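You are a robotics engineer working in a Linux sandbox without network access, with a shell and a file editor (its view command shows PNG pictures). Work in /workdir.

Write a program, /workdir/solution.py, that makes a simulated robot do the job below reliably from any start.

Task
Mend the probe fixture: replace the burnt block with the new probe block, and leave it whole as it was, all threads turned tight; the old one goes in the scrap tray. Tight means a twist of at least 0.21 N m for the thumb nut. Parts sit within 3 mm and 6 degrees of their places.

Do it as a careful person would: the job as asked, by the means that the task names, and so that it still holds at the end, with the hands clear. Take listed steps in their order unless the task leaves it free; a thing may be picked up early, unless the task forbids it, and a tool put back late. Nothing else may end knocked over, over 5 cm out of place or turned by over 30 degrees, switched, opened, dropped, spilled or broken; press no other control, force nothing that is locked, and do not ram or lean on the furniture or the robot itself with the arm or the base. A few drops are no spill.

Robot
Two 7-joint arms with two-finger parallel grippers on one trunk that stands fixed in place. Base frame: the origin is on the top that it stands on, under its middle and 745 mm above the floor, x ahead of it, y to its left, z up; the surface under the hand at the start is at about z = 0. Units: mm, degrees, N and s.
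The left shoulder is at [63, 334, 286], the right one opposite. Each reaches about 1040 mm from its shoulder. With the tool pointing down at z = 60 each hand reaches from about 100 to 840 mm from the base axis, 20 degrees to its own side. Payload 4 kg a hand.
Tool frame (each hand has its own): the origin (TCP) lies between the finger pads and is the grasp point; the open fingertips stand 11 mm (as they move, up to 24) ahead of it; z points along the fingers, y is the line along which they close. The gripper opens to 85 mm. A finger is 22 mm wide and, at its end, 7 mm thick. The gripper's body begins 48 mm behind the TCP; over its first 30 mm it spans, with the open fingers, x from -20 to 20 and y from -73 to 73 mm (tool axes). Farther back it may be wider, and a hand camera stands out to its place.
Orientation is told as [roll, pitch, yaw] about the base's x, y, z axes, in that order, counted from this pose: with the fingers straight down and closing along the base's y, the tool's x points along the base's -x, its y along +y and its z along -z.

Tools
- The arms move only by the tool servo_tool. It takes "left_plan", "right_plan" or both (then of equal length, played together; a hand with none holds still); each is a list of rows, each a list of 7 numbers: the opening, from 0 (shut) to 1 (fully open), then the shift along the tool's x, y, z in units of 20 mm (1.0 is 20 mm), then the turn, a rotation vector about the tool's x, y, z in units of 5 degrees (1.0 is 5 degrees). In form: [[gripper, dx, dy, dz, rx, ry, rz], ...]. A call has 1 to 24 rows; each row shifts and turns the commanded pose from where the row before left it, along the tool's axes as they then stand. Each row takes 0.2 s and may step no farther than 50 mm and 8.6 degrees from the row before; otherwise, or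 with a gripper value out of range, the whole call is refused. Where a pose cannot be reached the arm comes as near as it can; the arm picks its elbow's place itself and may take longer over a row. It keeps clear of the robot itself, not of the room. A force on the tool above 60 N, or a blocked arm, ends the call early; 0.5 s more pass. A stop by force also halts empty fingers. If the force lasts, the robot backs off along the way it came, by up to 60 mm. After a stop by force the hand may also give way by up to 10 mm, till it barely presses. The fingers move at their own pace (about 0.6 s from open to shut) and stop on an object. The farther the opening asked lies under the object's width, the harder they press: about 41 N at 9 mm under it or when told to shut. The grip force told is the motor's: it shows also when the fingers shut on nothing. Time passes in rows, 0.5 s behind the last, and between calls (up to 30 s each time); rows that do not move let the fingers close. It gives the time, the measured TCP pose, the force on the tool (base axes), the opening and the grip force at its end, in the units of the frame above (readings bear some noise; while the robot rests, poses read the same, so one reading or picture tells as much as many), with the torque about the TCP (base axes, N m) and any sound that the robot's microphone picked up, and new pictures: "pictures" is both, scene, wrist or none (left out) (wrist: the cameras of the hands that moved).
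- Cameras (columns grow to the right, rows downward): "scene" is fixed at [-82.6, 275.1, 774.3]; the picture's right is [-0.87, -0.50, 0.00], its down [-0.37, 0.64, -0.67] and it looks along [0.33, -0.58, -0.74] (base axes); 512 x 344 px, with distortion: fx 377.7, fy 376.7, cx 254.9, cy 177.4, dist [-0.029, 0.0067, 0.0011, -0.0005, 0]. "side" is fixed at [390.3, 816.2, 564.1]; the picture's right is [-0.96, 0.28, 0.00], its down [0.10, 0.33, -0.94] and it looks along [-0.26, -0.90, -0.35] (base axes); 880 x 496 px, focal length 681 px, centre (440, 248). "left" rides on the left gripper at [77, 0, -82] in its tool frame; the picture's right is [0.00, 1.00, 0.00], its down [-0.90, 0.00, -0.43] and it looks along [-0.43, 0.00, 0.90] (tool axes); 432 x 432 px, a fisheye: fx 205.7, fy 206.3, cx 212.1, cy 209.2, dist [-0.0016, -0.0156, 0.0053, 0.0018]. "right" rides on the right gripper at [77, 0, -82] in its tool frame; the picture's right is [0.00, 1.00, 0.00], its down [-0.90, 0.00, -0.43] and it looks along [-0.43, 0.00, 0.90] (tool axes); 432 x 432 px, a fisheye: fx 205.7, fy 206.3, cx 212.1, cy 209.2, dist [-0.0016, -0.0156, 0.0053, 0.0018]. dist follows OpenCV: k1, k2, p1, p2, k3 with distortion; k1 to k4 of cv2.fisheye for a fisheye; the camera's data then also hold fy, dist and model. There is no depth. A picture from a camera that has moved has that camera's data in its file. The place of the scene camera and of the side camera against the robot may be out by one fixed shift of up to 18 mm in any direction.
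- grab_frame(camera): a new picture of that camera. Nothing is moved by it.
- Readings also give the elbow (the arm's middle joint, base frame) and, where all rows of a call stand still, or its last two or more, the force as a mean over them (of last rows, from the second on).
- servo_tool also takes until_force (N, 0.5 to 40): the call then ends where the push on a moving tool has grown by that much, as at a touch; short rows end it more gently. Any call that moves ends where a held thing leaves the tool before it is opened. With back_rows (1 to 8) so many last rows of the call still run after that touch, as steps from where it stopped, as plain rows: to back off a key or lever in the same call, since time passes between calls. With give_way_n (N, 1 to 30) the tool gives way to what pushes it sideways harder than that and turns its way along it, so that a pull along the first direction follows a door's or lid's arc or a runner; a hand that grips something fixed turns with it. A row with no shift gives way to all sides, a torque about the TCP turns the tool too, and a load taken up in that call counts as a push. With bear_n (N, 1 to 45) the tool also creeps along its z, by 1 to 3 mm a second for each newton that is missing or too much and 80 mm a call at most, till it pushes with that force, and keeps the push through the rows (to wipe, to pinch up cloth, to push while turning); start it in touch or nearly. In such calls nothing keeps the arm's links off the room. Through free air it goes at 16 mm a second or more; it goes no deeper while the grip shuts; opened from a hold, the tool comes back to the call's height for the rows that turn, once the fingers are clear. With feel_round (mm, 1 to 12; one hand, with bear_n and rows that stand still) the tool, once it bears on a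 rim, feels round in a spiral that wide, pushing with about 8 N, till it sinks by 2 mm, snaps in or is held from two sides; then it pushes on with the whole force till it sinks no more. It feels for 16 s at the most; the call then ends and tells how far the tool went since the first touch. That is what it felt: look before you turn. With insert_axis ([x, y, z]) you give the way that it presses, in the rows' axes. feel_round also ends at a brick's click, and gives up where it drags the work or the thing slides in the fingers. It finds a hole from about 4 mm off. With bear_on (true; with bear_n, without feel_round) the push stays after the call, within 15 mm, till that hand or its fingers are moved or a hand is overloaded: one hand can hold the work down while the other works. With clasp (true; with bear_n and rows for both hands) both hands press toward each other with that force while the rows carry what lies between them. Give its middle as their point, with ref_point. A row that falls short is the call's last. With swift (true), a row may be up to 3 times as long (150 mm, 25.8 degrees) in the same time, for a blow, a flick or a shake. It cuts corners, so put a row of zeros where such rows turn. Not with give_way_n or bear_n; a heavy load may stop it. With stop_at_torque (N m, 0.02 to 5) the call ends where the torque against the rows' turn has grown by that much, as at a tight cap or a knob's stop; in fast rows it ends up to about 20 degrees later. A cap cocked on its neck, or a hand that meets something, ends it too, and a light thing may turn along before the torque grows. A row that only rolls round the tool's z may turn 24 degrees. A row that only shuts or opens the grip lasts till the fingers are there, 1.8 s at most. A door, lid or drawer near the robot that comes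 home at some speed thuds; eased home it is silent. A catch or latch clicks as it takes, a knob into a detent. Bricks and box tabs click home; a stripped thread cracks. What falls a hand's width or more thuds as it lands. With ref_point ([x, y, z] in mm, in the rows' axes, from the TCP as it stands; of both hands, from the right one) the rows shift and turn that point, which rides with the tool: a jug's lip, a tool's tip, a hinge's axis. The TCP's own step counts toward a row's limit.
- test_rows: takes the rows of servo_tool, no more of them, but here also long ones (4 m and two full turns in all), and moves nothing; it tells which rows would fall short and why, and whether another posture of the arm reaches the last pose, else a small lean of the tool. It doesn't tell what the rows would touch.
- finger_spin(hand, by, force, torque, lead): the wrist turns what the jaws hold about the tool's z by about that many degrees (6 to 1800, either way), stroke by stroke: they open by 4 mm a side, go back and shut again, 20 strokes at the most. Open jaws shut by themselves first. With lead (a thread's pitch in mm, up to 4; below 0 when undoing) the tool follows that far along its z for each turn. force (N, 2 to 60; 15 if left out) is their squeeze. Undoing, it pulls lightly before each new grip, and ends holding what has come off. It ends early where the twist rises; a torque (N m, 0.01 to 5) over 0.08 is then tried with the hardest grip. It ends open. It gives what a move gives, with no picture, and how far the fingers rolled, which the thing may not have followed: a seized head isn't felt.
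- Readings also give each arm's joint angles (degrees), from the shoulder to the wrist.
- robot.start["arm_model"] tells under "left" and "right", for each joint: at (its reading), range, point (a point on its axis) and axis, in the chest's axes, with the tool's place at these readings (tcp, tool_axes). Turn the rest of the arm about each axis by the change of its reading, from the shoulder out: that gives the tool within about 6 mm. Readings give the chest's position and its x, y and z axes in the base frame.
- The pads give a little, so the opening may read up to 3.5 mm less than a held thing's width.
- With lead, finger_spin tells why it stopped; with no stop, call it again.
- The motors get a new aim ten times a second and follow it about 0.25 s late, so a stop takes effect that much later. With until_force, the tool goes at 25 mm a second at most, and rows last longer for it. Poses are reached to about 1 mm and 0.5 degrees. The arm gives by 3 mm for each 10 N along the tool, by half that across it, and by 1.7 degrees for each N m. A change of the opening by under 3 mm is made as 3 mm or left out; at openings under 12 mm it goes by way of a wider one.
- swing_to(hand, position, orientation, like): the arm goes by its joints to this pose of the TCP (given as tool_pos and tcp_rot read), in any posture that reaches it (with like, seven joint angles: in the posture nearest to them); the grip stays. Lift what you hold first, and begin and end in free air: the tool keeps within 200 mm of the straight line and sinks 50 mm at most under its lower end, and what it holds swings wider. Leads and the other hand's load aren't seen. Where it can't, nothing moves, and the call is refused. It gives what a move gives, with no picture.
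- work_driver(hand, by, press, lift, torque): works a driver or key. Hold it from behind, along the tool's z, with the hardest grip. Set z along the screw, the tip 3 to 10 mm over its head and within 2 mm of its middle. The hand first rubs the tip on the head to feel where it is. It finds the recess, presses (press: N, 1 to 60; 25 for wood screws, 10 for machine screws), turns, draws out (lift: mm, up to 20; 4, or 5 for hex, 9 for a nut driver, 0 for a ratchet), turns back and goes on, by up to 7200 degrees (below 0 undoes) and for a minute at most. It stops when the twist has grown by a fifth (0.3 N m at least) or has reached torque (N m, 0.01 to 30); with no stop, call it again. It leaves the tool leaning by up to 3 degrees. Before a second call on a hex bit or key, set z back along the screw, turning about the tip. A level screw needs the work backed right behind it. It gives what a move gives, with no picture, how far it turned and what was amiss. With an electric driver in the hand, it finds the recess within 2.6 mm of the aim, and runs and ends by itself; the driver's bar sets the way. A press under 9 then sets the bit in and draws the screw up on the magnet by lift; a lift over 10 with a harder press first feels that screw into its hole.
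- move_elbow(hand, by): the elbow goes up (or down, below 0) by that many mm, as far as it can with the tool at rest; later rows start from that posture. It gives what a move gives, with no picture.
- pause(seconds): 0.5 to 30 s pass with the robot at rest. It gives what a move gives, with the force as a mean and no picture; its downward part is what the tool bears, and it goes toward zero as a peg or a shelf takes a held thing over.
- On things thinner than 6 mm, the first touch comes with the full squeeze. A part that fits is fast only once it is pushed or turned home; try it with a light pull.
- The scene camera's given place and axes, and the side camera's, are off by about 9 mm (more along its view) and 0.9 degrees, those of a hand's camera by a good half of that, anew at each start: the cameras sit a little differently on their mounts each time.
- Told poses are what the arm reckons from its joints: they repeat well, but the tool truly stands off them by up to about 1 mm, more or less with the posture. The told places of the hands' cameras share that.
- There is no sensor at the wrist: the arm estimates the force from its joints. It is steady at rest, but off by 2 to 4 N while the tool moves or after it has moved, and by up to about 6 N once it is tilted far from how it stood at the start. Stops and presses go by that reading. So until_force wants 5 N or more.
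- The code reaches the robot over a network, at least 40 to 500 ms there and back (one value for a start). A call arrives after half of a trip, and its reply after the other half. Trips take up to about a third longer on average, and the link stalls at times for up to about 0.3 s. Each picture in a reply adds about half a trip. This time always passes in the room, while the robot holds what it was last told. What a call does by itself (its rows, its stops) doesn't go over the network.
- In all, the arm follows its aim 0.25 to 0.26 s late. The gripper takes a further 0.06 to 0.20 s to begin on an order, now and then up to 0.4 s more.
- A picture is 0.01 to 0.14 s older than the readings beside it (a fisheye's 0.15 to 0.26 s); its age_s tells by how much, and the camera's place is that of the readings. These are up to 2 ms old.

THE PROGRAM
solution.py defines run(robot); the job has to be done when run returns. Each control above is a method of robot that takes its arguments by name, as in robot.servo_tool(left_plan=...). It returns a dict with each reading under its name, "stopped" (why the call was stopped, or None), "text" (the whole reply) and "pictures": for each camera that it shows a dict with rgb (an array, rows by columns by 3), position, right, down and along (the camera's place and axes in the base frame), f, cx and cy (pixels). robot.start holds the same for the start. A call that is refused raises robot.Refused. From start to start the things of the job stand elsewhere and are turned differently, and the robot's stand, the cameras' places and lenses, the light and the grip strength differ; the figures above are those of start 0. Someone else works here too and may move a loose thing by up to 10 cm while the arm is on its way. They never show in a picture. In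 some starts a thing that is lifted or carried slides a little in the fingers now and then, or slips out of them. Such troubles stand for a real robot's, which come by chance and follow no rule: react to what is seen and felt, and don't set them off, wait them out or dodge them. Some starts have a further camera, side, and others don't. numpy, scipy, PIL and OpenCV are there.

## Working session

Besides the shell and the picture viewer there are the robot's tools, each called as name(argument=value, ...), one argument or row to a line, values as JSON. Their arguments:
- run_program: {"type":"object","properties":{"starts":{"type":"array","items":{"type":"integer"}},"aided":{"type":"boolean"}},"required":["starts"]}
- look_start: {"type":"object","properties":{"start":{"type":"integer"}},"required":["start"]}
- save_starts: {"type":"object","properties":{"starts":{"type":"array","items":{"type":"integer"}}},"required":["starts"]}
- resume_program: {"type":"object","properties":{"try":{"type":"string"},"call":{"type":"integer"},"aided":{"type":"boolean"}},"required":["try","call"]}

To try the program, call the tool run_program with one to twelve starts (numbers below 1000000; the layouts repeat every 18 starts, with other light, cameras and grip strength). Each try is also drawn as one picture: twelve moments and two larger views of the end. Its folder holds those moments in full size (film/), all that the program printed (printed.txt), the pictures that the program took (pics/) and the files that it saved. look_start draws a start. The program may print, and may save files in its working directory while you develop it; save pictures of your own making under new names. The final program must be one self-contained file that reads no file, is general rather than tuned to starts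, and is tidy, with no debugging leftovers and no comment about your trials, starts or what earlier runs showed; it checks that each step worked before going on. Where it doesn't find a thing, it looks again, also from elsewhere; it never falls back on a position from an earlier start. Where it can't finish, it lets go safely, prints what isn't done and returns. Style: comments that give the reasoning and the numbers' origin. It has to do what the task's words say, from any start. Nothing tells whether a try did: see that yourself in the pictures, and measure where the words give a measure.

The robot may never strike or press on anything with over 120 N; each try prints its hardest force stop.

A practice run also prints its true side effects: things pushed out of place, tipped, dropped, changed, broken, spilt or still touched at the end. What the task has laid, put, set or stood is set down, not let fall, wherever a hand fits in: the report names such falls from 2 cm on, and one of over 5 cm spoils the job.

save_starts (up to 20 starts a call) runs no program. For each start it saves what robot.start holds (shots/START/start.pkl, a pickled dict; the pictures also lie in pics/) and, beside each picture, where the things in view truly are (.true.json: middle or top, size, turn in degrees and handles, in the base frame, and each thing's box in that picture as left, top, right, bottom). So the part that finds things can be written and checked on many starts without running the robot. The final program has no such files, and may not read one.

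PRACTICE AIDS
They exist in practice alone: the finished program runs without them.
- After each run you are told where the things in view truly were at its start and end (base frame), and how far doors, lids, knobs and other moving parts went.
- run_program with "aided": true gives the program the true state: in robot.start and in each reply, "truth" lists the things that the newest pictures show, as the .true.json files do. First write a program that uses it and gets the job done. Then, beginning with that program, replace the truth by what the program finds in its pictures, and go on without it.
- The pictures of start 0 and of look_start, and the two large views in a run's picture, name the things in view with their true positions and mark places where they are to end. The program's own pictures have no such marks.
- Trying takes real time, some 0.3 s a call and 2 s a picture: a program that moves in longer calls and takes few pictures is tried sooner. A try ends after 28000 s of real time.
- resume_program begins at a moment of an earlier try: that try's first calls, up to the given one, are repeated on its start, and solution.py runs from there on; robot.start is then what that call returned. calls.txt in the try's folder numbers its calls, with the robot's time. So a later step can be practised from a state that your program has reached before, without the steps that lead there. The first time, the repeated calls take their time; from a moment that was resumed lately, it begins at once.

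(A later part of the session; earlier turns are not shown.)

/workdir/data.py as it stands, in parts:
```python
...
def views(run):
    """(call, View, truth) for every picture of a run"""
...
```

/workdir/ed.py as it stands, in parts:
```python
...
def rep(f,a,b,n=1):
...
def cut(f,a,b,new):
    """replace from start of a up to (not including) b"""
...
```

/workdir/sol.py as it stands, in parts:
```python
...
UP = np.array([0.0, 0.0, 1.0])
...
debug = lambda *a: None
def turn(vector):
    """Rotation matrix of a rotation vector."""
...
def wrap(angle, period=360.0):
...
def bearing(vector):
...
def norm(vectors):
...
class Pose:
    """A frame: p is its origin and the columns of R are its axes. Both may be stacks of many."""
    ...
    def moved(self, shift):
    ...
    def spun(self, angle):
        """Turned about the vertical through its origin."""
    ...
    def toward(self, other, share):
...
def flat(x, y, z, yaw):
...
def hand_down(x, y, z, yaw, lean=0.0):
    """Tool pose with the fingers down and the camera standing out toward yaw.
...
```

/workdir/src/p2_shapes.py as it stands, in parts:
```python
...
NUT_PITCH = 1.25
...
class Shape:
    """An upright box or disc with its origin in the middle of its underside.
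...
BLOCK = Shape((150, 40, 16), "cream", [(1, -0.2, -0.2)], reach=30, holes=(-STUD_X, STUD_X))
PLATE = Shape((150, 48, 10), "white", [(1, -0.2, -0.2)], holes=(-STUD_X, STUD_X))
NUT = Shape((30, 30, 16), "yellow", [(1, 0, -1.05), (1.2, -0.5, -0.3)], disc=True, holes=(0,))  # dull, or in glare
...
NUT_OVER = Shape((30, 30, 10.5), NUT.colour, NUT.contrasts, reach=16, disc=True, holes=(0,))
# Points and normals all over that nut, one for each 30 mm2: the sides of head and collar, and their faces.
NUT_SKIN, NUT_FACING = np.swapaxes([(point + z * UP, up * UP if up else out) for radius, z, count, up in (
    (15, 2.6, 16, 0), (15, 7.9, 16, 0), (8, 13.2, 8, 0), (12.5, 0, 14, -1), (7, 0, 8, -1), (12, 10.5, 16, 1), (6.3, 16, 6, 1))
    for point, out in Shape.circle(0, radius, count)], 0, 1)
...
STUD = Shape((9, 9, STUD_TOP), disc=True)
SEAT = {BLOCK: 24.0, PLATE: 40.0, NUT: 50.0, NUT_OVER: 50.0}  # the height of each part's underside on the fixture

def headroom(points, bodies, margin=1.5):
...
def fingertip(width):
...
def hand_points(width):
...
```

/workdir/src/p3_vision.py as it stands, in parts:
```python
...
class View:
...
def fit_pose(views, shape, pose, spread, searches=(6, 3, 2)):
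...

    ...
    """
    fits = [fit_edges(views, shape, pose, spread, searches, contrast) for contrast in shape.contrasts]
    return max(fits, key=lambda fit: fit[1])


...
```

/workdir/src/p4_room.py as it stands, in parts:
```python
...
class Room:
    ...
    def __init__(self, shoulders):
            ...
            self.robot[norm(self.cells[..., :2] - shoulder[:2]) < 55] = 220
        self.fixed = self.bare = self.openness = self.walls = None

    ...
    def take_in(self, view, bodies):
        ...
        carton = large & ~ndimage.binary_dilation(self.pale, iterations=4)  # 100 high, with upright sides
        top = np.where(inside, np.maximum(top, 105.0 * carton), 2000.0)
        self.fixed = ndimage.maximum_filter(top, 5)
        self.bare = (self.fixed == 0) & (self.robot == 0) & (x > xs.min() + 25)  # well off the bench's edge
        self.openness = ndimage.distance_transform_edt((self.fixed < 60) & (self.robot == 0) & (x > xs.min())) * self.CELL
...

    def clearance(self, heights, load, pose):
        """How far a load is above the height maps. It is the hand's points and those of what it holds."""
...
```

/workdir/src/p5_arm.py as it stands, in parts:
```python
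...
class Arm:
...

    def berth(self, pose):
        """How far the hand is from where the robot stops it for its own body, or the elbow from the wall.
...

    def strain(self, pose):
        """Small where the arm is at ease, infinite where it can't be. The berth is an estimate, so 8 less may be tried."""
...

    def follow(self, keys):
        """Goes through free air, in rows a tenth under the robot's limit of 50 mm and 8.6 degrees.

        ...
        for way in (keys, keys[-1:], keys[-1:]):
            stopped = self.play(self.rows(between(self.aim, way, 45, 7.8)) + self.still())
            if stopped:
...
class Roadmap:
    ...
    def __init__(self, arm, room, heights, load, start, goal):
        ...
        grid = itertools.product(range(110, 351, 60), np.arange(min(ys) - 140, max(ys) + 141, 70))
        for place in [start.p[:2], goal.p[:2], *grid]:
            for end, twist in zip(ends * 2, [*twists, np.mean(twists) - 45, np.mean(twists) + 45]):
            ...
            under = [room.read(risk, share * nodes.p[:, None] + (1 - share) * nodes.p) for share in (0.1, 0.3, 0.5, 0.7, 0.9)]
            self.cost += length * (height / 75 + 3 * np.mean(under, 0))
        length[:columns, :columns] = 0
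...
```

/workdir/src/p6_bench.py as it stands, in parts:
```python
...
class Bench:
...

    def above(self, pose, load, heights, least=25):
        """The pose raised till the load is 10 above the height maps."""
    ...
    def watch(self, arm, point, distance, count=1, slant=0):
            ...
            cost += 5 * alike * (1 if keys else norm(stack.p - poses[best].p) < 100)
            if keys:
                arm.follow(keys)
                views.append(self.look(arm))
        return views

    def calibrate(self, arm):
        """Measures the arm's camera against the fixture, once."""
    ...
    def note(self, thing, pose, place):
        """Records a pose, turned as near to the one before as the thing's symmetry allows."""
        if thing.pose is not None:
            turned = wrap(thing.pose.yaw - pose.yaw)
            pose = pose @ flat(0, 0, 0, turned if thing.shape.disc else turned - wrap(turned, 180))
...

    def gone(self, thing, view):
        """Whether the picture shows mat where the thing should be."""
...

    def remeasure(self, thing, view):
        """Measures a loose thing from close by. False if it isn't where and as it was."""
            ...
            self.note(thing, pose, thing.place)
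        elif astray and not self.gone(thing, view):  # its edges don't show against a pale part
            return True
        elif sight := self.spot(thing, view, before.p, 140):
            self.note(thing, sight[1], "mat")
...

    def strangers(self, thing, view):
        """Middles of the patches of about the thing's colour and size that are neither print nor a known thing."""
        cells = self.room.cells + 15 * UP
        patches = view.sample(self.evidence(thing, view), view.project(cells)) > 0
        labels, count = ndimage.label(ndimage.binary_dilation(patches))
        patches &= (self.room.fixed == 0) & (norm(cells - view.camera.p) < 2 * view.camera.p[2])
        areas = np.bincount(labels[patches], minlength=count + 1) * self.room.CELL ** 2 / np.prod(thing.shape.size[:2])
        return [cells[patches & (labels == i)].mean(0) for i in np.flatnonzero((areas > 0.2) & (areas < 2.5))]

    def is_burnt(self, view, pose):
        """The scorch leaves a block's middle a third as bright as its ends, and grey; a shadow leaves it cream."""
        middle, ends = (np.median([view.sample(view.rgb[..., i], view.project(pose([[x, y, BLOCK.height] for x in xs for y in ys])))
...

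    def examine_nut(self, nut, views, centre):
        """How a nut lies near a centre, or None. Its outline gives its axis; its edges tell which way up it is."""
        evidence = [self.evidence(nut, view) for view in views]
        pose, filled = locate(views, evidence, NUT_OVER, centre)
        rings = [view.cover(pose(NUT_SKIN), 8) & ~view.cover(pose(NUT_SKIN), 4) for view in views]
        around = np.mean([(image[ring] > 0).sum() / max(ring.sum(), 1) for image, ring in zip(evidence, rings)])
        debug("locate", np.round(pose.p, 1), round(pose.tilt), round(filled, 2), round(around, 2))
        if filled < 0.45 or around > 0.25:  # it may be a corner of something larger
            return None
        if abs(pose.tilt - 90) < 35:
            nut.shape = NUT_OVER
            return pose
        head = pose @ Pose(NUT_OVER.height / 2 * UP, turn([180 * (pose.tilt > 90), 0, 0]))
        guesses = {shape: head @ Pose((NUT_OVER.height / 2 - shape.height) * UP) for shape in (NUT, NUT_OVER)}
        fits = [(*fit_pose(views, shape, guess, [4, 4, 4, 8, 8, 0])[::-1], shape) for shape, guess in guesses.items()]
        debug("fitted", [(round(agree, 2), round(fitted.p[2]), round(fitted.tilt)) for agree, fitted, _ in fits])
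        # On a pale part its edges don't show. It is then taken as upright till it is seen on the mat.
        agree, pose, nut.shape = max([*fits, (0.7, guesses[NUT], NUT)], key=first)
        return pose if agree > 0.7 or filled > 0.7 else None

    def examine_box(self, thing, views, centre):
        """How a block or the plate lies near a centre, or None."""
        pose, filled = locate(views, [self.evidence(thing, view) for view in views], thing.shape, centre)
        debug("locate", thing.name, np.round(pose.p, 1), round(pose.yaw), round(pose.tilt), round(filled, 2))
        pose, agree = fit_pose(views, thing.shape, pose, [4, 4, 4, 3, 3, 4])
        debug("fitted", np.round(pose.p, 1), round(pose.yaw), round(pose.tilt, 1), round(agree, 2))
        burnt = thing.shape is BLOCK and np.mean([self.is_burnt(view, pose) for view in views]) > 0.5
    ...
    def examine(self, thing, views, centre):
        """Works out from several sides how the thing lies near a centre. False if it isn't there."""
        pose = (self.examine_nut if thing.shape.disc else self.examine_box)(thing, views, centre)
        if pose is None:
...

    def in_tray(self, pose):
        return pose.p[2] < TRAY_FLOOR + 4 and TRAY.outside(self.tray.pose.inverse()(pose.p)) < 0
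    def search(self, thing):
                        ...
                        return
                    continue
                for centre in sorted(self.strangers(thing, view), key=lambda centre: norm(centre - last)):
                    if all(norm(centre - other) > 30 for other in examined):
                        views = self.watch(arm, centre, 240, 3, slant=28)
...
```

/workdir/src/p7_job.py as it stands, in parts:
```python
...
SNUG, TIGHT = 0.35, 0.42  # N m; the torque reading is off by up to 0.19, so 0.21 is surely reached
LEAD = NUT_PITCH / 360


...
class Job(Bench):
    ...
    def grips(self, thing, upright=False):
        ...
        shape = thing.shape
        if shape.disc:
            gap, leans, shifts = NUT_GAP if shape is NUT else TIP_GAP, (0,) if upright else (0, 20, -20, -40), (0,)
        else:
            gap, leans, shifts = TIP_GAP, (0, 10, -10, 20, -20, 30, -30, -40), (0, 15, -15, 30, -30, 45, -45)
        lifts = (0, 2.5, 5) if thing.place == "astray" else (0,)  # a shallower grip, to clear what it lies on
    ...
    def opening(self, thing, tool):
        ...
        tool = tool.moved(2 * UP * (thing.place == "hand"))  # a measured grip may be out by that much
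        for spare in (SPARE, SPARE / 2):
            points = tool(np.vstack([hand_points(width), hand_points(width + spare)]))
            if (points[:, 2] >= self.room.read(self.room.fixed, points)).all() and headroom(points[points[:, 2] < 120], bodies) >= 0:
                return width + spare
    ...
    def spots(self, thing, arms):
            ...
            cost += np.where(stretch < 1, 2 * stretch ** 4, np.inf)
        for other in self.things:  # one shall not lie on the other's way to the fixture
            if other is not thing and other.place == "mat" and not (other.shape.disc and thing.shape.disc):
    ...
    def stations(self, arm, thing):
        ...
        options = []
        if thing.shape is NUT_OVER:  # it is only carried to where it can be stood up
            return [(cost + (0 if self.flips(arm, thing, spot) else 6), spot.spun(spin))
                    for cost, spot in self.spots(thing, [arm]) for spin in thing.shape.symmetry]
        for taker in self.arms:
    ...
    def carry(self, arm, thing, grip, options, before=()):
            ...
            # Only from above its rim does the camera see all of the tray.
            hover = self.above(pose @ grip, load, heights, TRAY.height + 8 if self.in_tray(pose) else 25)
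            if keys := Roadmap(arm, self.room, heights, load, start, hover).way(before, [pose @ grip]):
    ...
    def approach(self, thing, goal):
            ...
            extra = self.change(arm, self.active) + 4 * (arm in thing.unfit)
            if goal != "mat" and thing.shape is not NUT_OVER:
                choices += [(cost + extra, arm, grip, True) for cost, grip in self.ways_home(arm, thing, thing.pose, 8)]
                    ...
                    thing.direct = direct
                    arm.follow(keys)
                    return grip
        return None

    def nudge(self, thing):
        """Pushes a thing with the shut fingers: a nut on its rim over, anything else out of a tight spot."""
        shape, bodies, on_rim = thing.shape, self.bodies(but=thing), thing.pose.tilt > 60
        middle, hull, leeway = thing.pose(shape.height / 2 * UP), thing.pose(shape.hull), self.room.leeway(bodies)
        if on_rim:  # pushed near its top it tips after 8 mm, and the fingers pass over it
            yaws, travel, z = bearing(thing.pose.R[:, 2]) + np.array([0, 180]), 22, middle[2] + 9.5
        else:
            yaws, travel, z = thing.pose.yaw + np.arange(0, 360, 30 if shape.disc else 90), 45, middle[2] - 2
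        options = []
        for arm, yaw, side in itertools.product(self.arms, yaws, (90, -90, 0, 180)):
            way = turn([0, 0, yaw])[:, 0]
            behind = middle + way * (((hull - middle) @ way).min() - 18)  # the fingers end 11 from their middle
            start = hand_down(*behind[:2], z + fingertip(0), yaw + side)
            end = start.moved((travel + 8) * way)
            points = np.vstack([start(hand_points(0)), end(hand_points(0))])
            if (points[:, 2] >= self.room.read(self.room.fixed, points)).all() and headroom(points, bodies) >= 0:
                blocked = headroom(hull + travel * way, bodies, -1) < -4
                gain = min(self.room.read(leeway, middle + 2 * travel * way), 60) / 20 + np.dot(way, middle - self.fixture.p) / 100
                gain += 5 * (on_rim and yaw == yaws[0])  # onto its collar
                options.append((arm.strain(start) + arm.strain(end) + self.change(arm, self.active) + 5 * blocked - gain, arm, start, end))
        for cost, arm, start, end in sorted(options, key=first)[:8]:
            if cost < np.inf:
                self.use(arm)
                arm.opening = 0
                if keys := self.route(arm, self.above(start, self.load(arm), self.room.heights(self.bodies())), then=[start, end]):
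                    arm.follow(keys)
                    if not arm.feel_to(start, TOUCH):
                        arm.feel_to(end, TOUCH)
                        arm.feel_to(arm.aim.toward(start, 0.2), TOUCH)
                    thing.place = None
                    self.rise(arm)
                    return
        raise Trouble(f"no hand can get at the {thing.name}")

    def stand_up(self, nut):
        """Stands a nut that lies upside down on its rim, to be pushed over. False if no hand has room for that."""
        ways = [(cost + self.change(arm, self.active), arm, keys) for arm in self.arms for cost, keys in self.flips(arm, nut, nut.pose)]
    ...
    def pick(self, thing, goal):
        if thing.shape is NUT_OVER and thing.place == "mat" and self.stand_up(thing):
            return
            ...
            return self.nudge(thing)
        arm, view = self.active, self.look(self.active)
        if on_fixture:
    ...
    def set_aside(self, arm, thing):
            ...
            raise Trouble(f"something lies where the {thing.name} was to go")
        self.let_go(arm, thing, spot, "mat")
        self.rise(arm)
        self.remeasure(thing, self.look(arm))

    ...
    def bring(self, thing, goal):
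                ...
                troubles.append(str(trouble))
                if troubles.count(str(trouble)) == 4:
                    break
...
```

```bash
cd /workdir && python - <<'E'
from ed import *
# ---- shapes
rep('p2_shapes.py','''# Points and normals all over that nut''','''NUT_RIM = Shape((10.5, 29, 29), NUT.colour)  # its head as it stands on a flat, with the collar toward x
# Points and normals all over NUT_OVER''')
rep('p2_shapes.py','''SEAT = {BLOCK: 24.0, PLATE: 40.0, NUT: 50.0, NUT_OVER: 50.0}  # the height''','''NUTS = (NUT, NUT_OVER, NUT_RIM)
SEAT = {BLOCK: 24.0, PLATE: 40.0, **dict.fromkeys(NUTS, 50.0)}  # the height''')
rep('p3_vision.py','return max(fits, key=lambda fit: fit[1])','return max(fits, key=lambda fit: fit[1], default=(pose, 0.0))')
# ---- room
rep('p4_room.py','self.fixed = self.bare = self.openness = self.walls = None','self.snug = self.fixed = self.bench = self.bare = self.openness = self.walls = None')
rep('p4_room.py','''        top = np.where(inside, np.maximum(top, 105.0 * carton), 2000.0)
        self.fixed = ndimage.maximum_filter(top, 5)
''','''        self.snug = np.where(inside, np.maximum(top, 105.0 * carton), 2000.0)
        self.fixed = ndimage.maximum_filter(self.snug, 5)  # the same with a margin of 8
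        self.bench = inside & (x > xs.min())
''')
rep('p4_room.py','''    def clearance(self''','''    def in_sight(self, camera):
        """The cells of the bench that nothing tall hides from this place, and that aren't seen too aslant."""
        tall, sight = np.maximum(self.snug, self.robot), self.bench & (norm(camera - self.cells) < 2 * camera[2])
        for z in range(50, int(min(camera[2], self.TALLEST)), 20):
            sight &= self.read(tall, self.cells + (camera - self.cells) * (z - 15) / (camera[2] - 15)) < z - 10
        return sight

    def clearance(self''') if False else None
rep('p4_room.py','''    def clearance(self''','''    def in_sight(self, camera):
        """The cells of the bench where nothing tall hides a part from this place, seen at most 60 degrees aslant."""
        tall, sight = np.maximum(self.snug, self.robot), self.bench & (norm(camera - self.cells) < 2 * camera[2])
        for z in range(50, int(min(camera[2], self.TALLEST)), 20):
            sight &= self.read(tall, self.cells + (camera - self.cells) * (z - 15) / (camera[2] - 15)) < z
        return sight

    def clearance(self''')
# ---- arm
cut('p5_arm.py','    def berth(self, pose):','    def strain(','''    def elbow_room(self, pose):
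        """How far the elbow, 60 in radius, stays from the wall. As the tool rolls it swings up to 60 degrees aside."""
        length = np.clip(norm(self.wrist(pose)), 200, 730)
        x, y, z = np.moveaxis(self.wrist(pose), -1, 0) / length
        along = (UPPER_ARM ** 2 - FOREARM ** 2 + length ** 2) / (2 * length)
        aside = np.sqrt(UPPER_ARM ** 2 - along ** 2) * (0.87 * np.abs(x) - 0.5 * self.side * y * z) / np.hypot(x, y)
        return self.wall - 60 - self.side * y * along - aside

    def berth(self, pose):
        """How far the hand is from where the robot stops it for its own body, or the elbow from the wall.

        With its camera the hand is about a circle 22 off its axis, whose middle test_rows keeps 130
        from an arm's base, 95 from an upper arm and 78 from the mast's foot.
        """
        middle, z = (pose.p + 22 * pose.R[..., 0] - 100 * pose.R[..., 2])[..., :2], pose.p[..., 2]
        to_arm = norm(np.abs(middle) - np.abs(self.shoulder[:2])) - np.where(z < 250, 130, 95)
        return np.min([to_arm, norm(middle) - np.where(z < 100, 78, 0), self.elbow_room(pose)], 0)

    def in_range(self, pose):
        """The elbow's range lets the wrist be 254 to 722 from the shoulder; it is kept from behind the mast.

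        The last joint ends at 175 degrees, of which 25 are left for the elbow's swing.
        """
        wrist = self.wrist(pose)
        return (np.abs(norm(wrist) - 488) <= 234) & (wrist[..., 0] > -100) & (np.abs(self.twist(pose)) <= 150)

''')
rep('p5_arm.py','''    def follow(self, keys):
        """Goes through free air, in rows a tenth under''','''    def follow(self, keys, step=45):
        """Goes through free air, in rows at least a tenth under''')
rep('p5_arm.py','between(self.aim, way, 45, 7.8)','between(self.aim, way, step, 7.8)')
rep('p5_arm.py','''        for place in [start.p[:2], goal.p[:2], *grid]:''','''        for place in [*np.linspace(start.p[:2], goal.p[:2], 5), *grid]:''')
rep('p5_arm.py','(height / 75 + 3 * np.mean(under, 0))','(height / 40 + 3 * np.mean(under, 0))')
# ---- bench
cut('p6_bench.py','            if keys:\n                arm.follow(keys)\n                views.append','        return views\n\n    def calibrate','''            if keys:
                with contextlib.suppress(Trouble):  # a picture from short of the place serves as well
                    arm.follow(keys)
                views.append(self.look(arm))
''')
cut('p6_bench.py','    def gone(self','    def remeasure(self','''    def mat_at(self, thing, view):
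        """For those points of the thing that the picture should show, whether it shows mat instead."""
        pixels = view.project(thing.pose(thing.shape.inner))
        seen = view.sample(~view.covers(self.bodies(but=thing)), pixels) > 0.9
        return view.sample(view.classes["green"] & ~view.classes["yellow"], pixels[seen]) > 0.5

    def review(self, view):
        """Keeps track of things that someone has moved, which is by 100 mm at most."""
        for thing in self.things:
            if thing.place == "mat" and norm(thing.pose.p - view.camera.p) < 450:
                mat = self.mat_at(thing, view)
                if len(mat) > 0.4 * len(thing.shape.inner) and mat.mean() > 0.15:
                    sight = self.spot(thing, view, thing.pose.p, 140)
                    if sight and norm(sight[1].p - thing.pose.p) > 4:
                        debug("review", thing.name, np.round(thing.pose.p), np.round(sight[1].p))
                        self.note(thing, sight[1], "mat")
        self.take_in([view])

''')
rep('p6_bench.py','elif astray and not self.gone(thing, view):  #','elif astray and self.mat_at(thing, view).sum() < len(shape.inner) / 2:  #')
rep('p6_bench.py','''        elif sight := self.spot(thing, view, before.p, 140):''','''        elif not astray and (sight := self.spot(thing, view, before.p, 140)):''')
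cut('p6_bench.py','    def strangers(self','    def is_burnt','''    def strangers(self, thing, view):
        """Middles of the patches of about the thing's colour and size that are neither print nor a known thing."""
        cells, middles = self.room.cells + 15 * UP, []
        evidence = view.sample(self.evidence(thing, view), view.project(cells)) * self.room.in_sight(view.camera.p)
        for patches in (evidence > 0.8, evidence > 0):  # without and with glare
            labels, _ = ndimage.label(ndimage.binary_dilation(patches))
            areas = np.bincount(labels[patches], minlength=1) * self.room.CELL ** 2 / np.prod(thing.shape.size[:2])
            middles += [cells[patches & (labels == i)].mean(0) for i in np.flatnonzero((areas > 0.25) & (areas < 2.5))]
        return middles

''')
cut('p6_bench.py','    def examine_nut(self','    def examine_box','''    def examine_nut(self, nut, views, centre):
        """How a nut lies near a centre, or None. Its outline gives its axis; its edges tell which way up it is."""
        evidence = [self.evidence(nut, view) for view in views]
        pose, filled = locate(views, evidence, NUT_OVER, centre)
        rings = [view.cover(pose(NUT_SKIN), 8) & ~view.cover(pose(NUT_SKIN), 4) for view in views]
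        around = np.mean([(image[ring] > 0.8).sum() / max(ring.sum(), 1) for image, ring in zip(evidence, rings)])
        debug("locate", np.round(pose.p, 1), round(pose.tilt), round(filled, 2), round(around, 2))
        head = pose @ Pose(NUT_OVER.height / 2 * UP, turn([180 * (pose.tilt > 90), 0, 0]))
        fits = []
        for shape, R in itertools.product((NUT, NUT_OVER), (np.eye(3), head.R)):
            guess = Pose(head.p, R) @ Pose((NUT_OVER.height / 2 - shape.height) * UP)
            fits.append((*fit_pose(views, shape, guess, [4, 4, 4, 8, 8, 0])[::-1], shape))
        debug("fitted", [(round(agree, 2), round(fitted.p[2]), round(fitted.tilt)) for agree, fitted, _ in fits])
        agree, fitted, shape = max(fits, key=first)
        if agree > 0.75 and fitted.tilt < 50 and filled > 0.3:
            nut.shape = shape
            return fitted
        if filled < 0.5 or around > 0.2:  # it may be a corner of something larger
            return None
        if head.tilt > 60:
            nut.shape = NUT_RIM
            return flat(*head.p[:2], max(head.p[2] - NUT_RIM.height / 2, 0), bearing(pose.R[:, 2]))
        nut.shape = NUT  # on a pale part its edges don't show; which way up it is will be seen on the mat
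        return head @ Pose((NUT_OVER.height / 2 - NUT.height) * UP)

''')
cut('p6_bench.py','        pose = (self.examine_nut if','    def in_tray','''        pose = (self.examine_nut if thing in self.nuts else self.examine_box)(thing, views, centre)
        if pose is None:
            return False
        self.note(thing, pose, "astray")
        if pose.tilt < (10 if thing.shape.disc else 3) and thing.shape is not NUT_RIM:
            off_seat, angle = self.seat(thing).gap(pose)
            if thing.home == "tray" and self.in_tray(pose):
                thing.place = "tray"
            elif pose.p[2] < 4:
                self.note(thing, flat(*pose.p[:2], 0, pose.yaw), "mat")
            elif not thing.shape.disc and off_seat < 2.5 and abs(wrap(angle, 180)) < 3:
                self.note(thing, self.seat(thing), "fixture")
        return True

''')
rep('p6_bench.py','''        if thing.pose is not None:
            turned''','''        if thing.pose is not None and thing.shape is not NUT_RIM:
            turned''')
rep('p6_bench.py','''                    continue
                for centre in sorted(''','''                    continue
                self.review(view)
                for centre in sorted(''')
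# ---- job
rep('p7_job.py','''        if shape.disc:
            gap, leans, shifts = NUT_GAP if shape is NUT else TIP_GAP, (0,) if upright else (0, 20, -20, -40), (0,)
        else:
            gap, leans, shifts = TIP_GAP, (0, 10,''','''        gap = {NUT: NUT_GAP, NUT_RIM: 8}.get(shape, TIP_GAP)
        if shape in NUTS:
            leans, shifts = (0,) if upright else (0, 20, -20, -40), (0,)
        else:
            leans, shifts = (0, 10,''')
rep('p7_job.py','''        for spare in (SPARE, SPARE / 2):
''','''        for spare, heights in ((SPARE, self.room.fixed), (SPARE / 2, self.room.fixed), (SPARE / 3, self.room.snug)):
''')
rep('p7_job.py','''            if (points[:, 2] >= self.room.read(self.room.fixed, points)).all() and headroom(points[points[:, 2] < 120], bodies) >= 0:''','''            if (points[:, 2] >= self.room.read(heights, points)).all() and headroom(points[points[:, 2] < 120], bodies) >= 0:''')
rep('p7_job.py','''        for other in self.things:  # one shall not''','''        if thing in self.nuts:  # one that slips rolls on the way it was carried, so that shall not be to the edge
            way = middles - self.seat(thing).p
            cost += norm(way) / 150 + np.maximum(-way[:, 0], 0) / 40
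        for other in self.things:  # one shall not''')
rep('p7_job.py','''        if thing.shape is NUT_OVER:  # it is only carried to where it can be stood up
            return [(cost + (0 if self.flips(arm, thing, spot) else 6), spot.spun(spin))
                    for cost, spot in self.spots(thing, [arm]) for spin in thing.shape.symmetry]''','''        if thing.shape in (NUT_OVER, NUT_RIM):  # it is only carried to where it can be turned over
            return [(cost + 6 * (thing.shape is NUT_OVER and not self.flips(arm, thing, spot)), spot.spun(spin))
                    for cost, spot in self.spots(thing, [arm])[:12] for spin in thing.shape.symmetry]''')
rep('p7_job.py','TRAY.height + 8 if self.in_tray(pose) else 25)','TRAY.height + 8 if self.in_tray(pose) else 12)')
rep('p6_bench.py','def above(self, pose, load, heights, least=25):','def above(self, pose, load, heights, least=12):')
rep('p7_job.py','if goal != "mat" and thing.shape is not NUT_OVER:','if goal != "mat" and thing.shape not in (NUT_OVER, NUT_RIM):')
cut('p7_job.py','    def nudge(self','    def stand_up','''    def nudge(self, thing):
        """Pushes a thing with the shut fingers: a nut on its rim over, anything else out of a tight spot.

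        False if no hand has room for that.
        """
        shape, bodies, on_rim = thing.shape, self.bodies(but=thing), thing.shape is NUT_RIM
        middle, hull, leeway = thing.pose(shape.height / 2 * UP), thing.pose(shape.hull), self.room.leeway(bodies)
        # Pushed near its top, a nut on its rim tips after 8 mm, and the fingers pass over it.
        step, travel, z = (180, 22, middle[2] + 9.5) if on_rim else (30 if shape.disc else 90, 45, middle[2] - 2)
        options = []
        for arm, yaw, side in itertools.product(self.arms, range(0, 360, step), (90, -90, 0, 180)):
            way = turn([0, 0, thing.pose.yaw + yaw])[:, 0]
            behind = middle + way * (((hull - middle) @ way).min() - 19)  # the fingers end 11 from their middle
            start = hand_down(*behind[:2], z + fingertip(0), thing.pose.yaw + yaw + side)
            end = start.moved((travel + 8) * way)
            points = np.vstack([pose(hand_points(0)) for pose in [start, *between(start, [end], 6, 1)]])
            if (points[:, 2] >= self.room.read(self.room.snug, points)).all() and headroom(points, bodies) >= 0:
                room = self.room.read(leeway, middle + (15 if on_rim else 2) * way * (1 if on_rim else travel))
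                blocked = headroom(hull + travel * way, bodies, -1) < -4
                gain = min(room, 60) / 20 + np.dot(way, middle - self.fixture.p) / 100 + 5 * (on_rim and yaw == 0)
                options.append((arm.strain(start) + arm.strain(end) + self.change(arm, self.active) + 5 * blocked - gain, arm, start, end))
        for cost, arm, start, end in sorted(options, key=first)[:8]:
            if cost < np.inf:
                self.use(arm)
                arm.opening = 0
                if keys := self.route(arm, self.above(start, self.load(arm), self.room.heights(self.bodies())), then=[start, end]):
                    arm.follow(keys)
                    if not arm.feel_to(start, TOUCH):
                        arm.feel_to(end, TOUCH)
                        arm.feel_to(arm.aim.toward(start, 0.2), TOUCH)
                    thing.place = None
                    self.rise(arm)
                    return True
        return False

''')
rep('p7_job.py','middle + (15 if on_rim else 2) * way * (1 if on_rim else travel))','middle + 2 * travel * way)')
cut('p7_job.py','        if thing.shape is NUT_OVER and thing.place == "mat" and self.stand_up','        arm, view = self.active','''        if thing.shape is NUT_RIM and self.nudge(thing) or thing.shape is NUT_OVER and thing.place == "mat" and self.stand_up(thing):
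            return
        grip, on_fixture = self.approach(thing, goal), thing.place in ("fixture", "stud")
        if grip is None:
            if on_fixture or not self.nudge(thing):
                raise Trouble(f"no hand can get at the {thing.name}")
            return
''')
rep('p7_job.py','''        self.let_go(arm, thing, spot, "mat")
        self.rise(arm)
        self.remeasure(thing, self.look(arm))''','''        self.let_go(arm, thing, spot, None if thing.shape is NUT_RIM else "mat")  # on its rim it rolls a little
        self.rise(arm)
        if thing.place:
            self.remeasure(thing, self.look(arm))''')
rep('p7_job.py','''        arm.follow(keys)
        spot = options''','''        arm.follow(keys, CARRYING)
        spot = options''')
rep('p7_job.py','''        arm.follow(keys)
        view = self.measure_grip''','''        arm.follow(keys, CARRYING)
        view = self.measure_grip''')
rep('p7_job.py','''LEAD = NUT_PITCH / 360
''','''CARRYING = 24    # mm a row; at 120 mm/s a part that slips out doesn't go far
LEAD = NUT_PITCH / 360
''')
rep('p7_job.py','troubles.count(str(trouble)) == 4','troubles.count(str(trouble)) == 3')
E
./build.sh; python tnut.py | cut -c1-150 | awk '{print}' | sed -n '1p;2p;12p;24,30p'; cat tabl.py | head -30
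```

```text
_start4 tilt   0 -> ('  4', 'up  ', [0.5, -0.2, -2.5]) 15 1.04 0.0 [(1.0, -3, 4), (1.0, -3, 4), (0.67, 2, 4), (0.67, 2, 4)]
_start4 tilt  90 -> ('  0', 'up  ', [0.7, -2.7, -6.4]) 85 0.74 0.0 [(0.12, 1, 33), (0.38, 17, 89), (0.38, 6, 34), (0.36, 16, 92)]
start10 tilt 180 -> ('  1', 'over', [-0.2, 1.1, -1.5]) 8 0.79 0.0 [(0.57, -7, 3), (0.57, -7, 3), (1.0, -1, 1), (1.0, -1, 1)]
_start4 tilt 180 -> ('  1', 'over', [0.7, -0.2, -2.8]) 9 1.04 0.0 [(0.83, -8, 2), (0.81, -7, 1), (1.0, -3, 1), (1.0, -3, 0)]
_start4 tilt 180 -> ('  3', 'over', [0.8, -1.0, -2.2]) 12 1.02 0.0 [(0.71, -7, 4), (0.81, -7, 4), (1.0, -2, 3), (1.0, -2, 3)]
_start8 tilt   0 -> ('  1', 'up  ', [-4.6, 0.5, -6.1]) 6 0.98 0.0 [(1.0, -6, 1), (1.0, -6, 0), (0.55, 0, 4), (0.52, 0, 4)]
_start1 tilt  24 -> (' 23', 'up  ', [-0.8, -0.5, -6.4]) 23 0.9 0.0 [(0.24, 46, 4), (0.29, 46, 4), (0.55, 52, 3), (0.6, 52, 3)]
_start9 tilt 180 -> ('  1', 'over', [-0.6, -0.4, -2.6]) 3 1.04 0.0 [(0.64, -8, 2), (0.64, -8, 2), (1.0, -3, 1), (1.0, -3, 1)]
_start9 tilt   0 -> ('  5', 'up  ', [-0.5, -0.7, -2.2]) 20 1.08 0.0 [(0.98, -2, 5), (1.0, -2, 5), (0.88, 2, 2), (0.88, 3, 2)]
import json,glob,pickle,sys
def truth(s):
    d={}
    for f in glob.glob(f'shots/{s}/pics/*.true.json'):
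        j=json.load(open(f))['things']
        for t in j:
            if 'centre' in t: d[(t['name'],tuple(t['centre']))]=t
    return d
if __name__=='__main__':
  for s in map(int,sys.argv[1:]):
    d=truth(s); st=pickle.load(open(f'shots/{s}/start.pkl','rb'))
    print(s, 'L',st['left_tool_pos'],st['left_tcp_rot'],'R',st['right_tool_pos'],st['right_tcp_rot'],'scene',st['pictures']['scene']['position'],st['pictures']['scene']['along'], list(st['pictures']), st['chest position'])
    print('    ',' | '.join(f"{k[0]} {[int(x) for x in k[1]]} {int(t['yaw'])}" for k,t in sorted(d.items()) if k[0] not in('guide plate',)))
```

```bash
cd /workdir && ls && wc -l src/*.py sol.py && cat build.sh && cat solution.py
```

```text
__pycache__
build.sh
cl.sh
crop.py
data.py
dev_solution.py
devlib.py
ed.py
ev.sh
exp1.py
exp2.py
kin.py
lg.sh
mock.py
mont.py
nutdata.py
pics
replay.py
runs
shots
show.py
sol.py
solution.py
spy.py
src
start0
swiv.py
tabl.py
tf.sh
tfit.py
tmount.py
tn.py
tnut.py
tv.py
   135 src/p1_geom.py
   137 src/p2_shapes.py
   242 src/p3_vision.py
    96 src/p4_room.py
   289 src/p5_arm.py
   346 src/p6_bench.py
   582 src/p7_job.py
  1827 sol.py
  3654 total
#!/bin/bash
cd /workdir; cat src/p*.py > sol.py
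import sys; sys.path.insert(0,'/workdir'); import spy, exp2
def run(robot): spy.dev(robot,body=exp2.make('nut',8))
```

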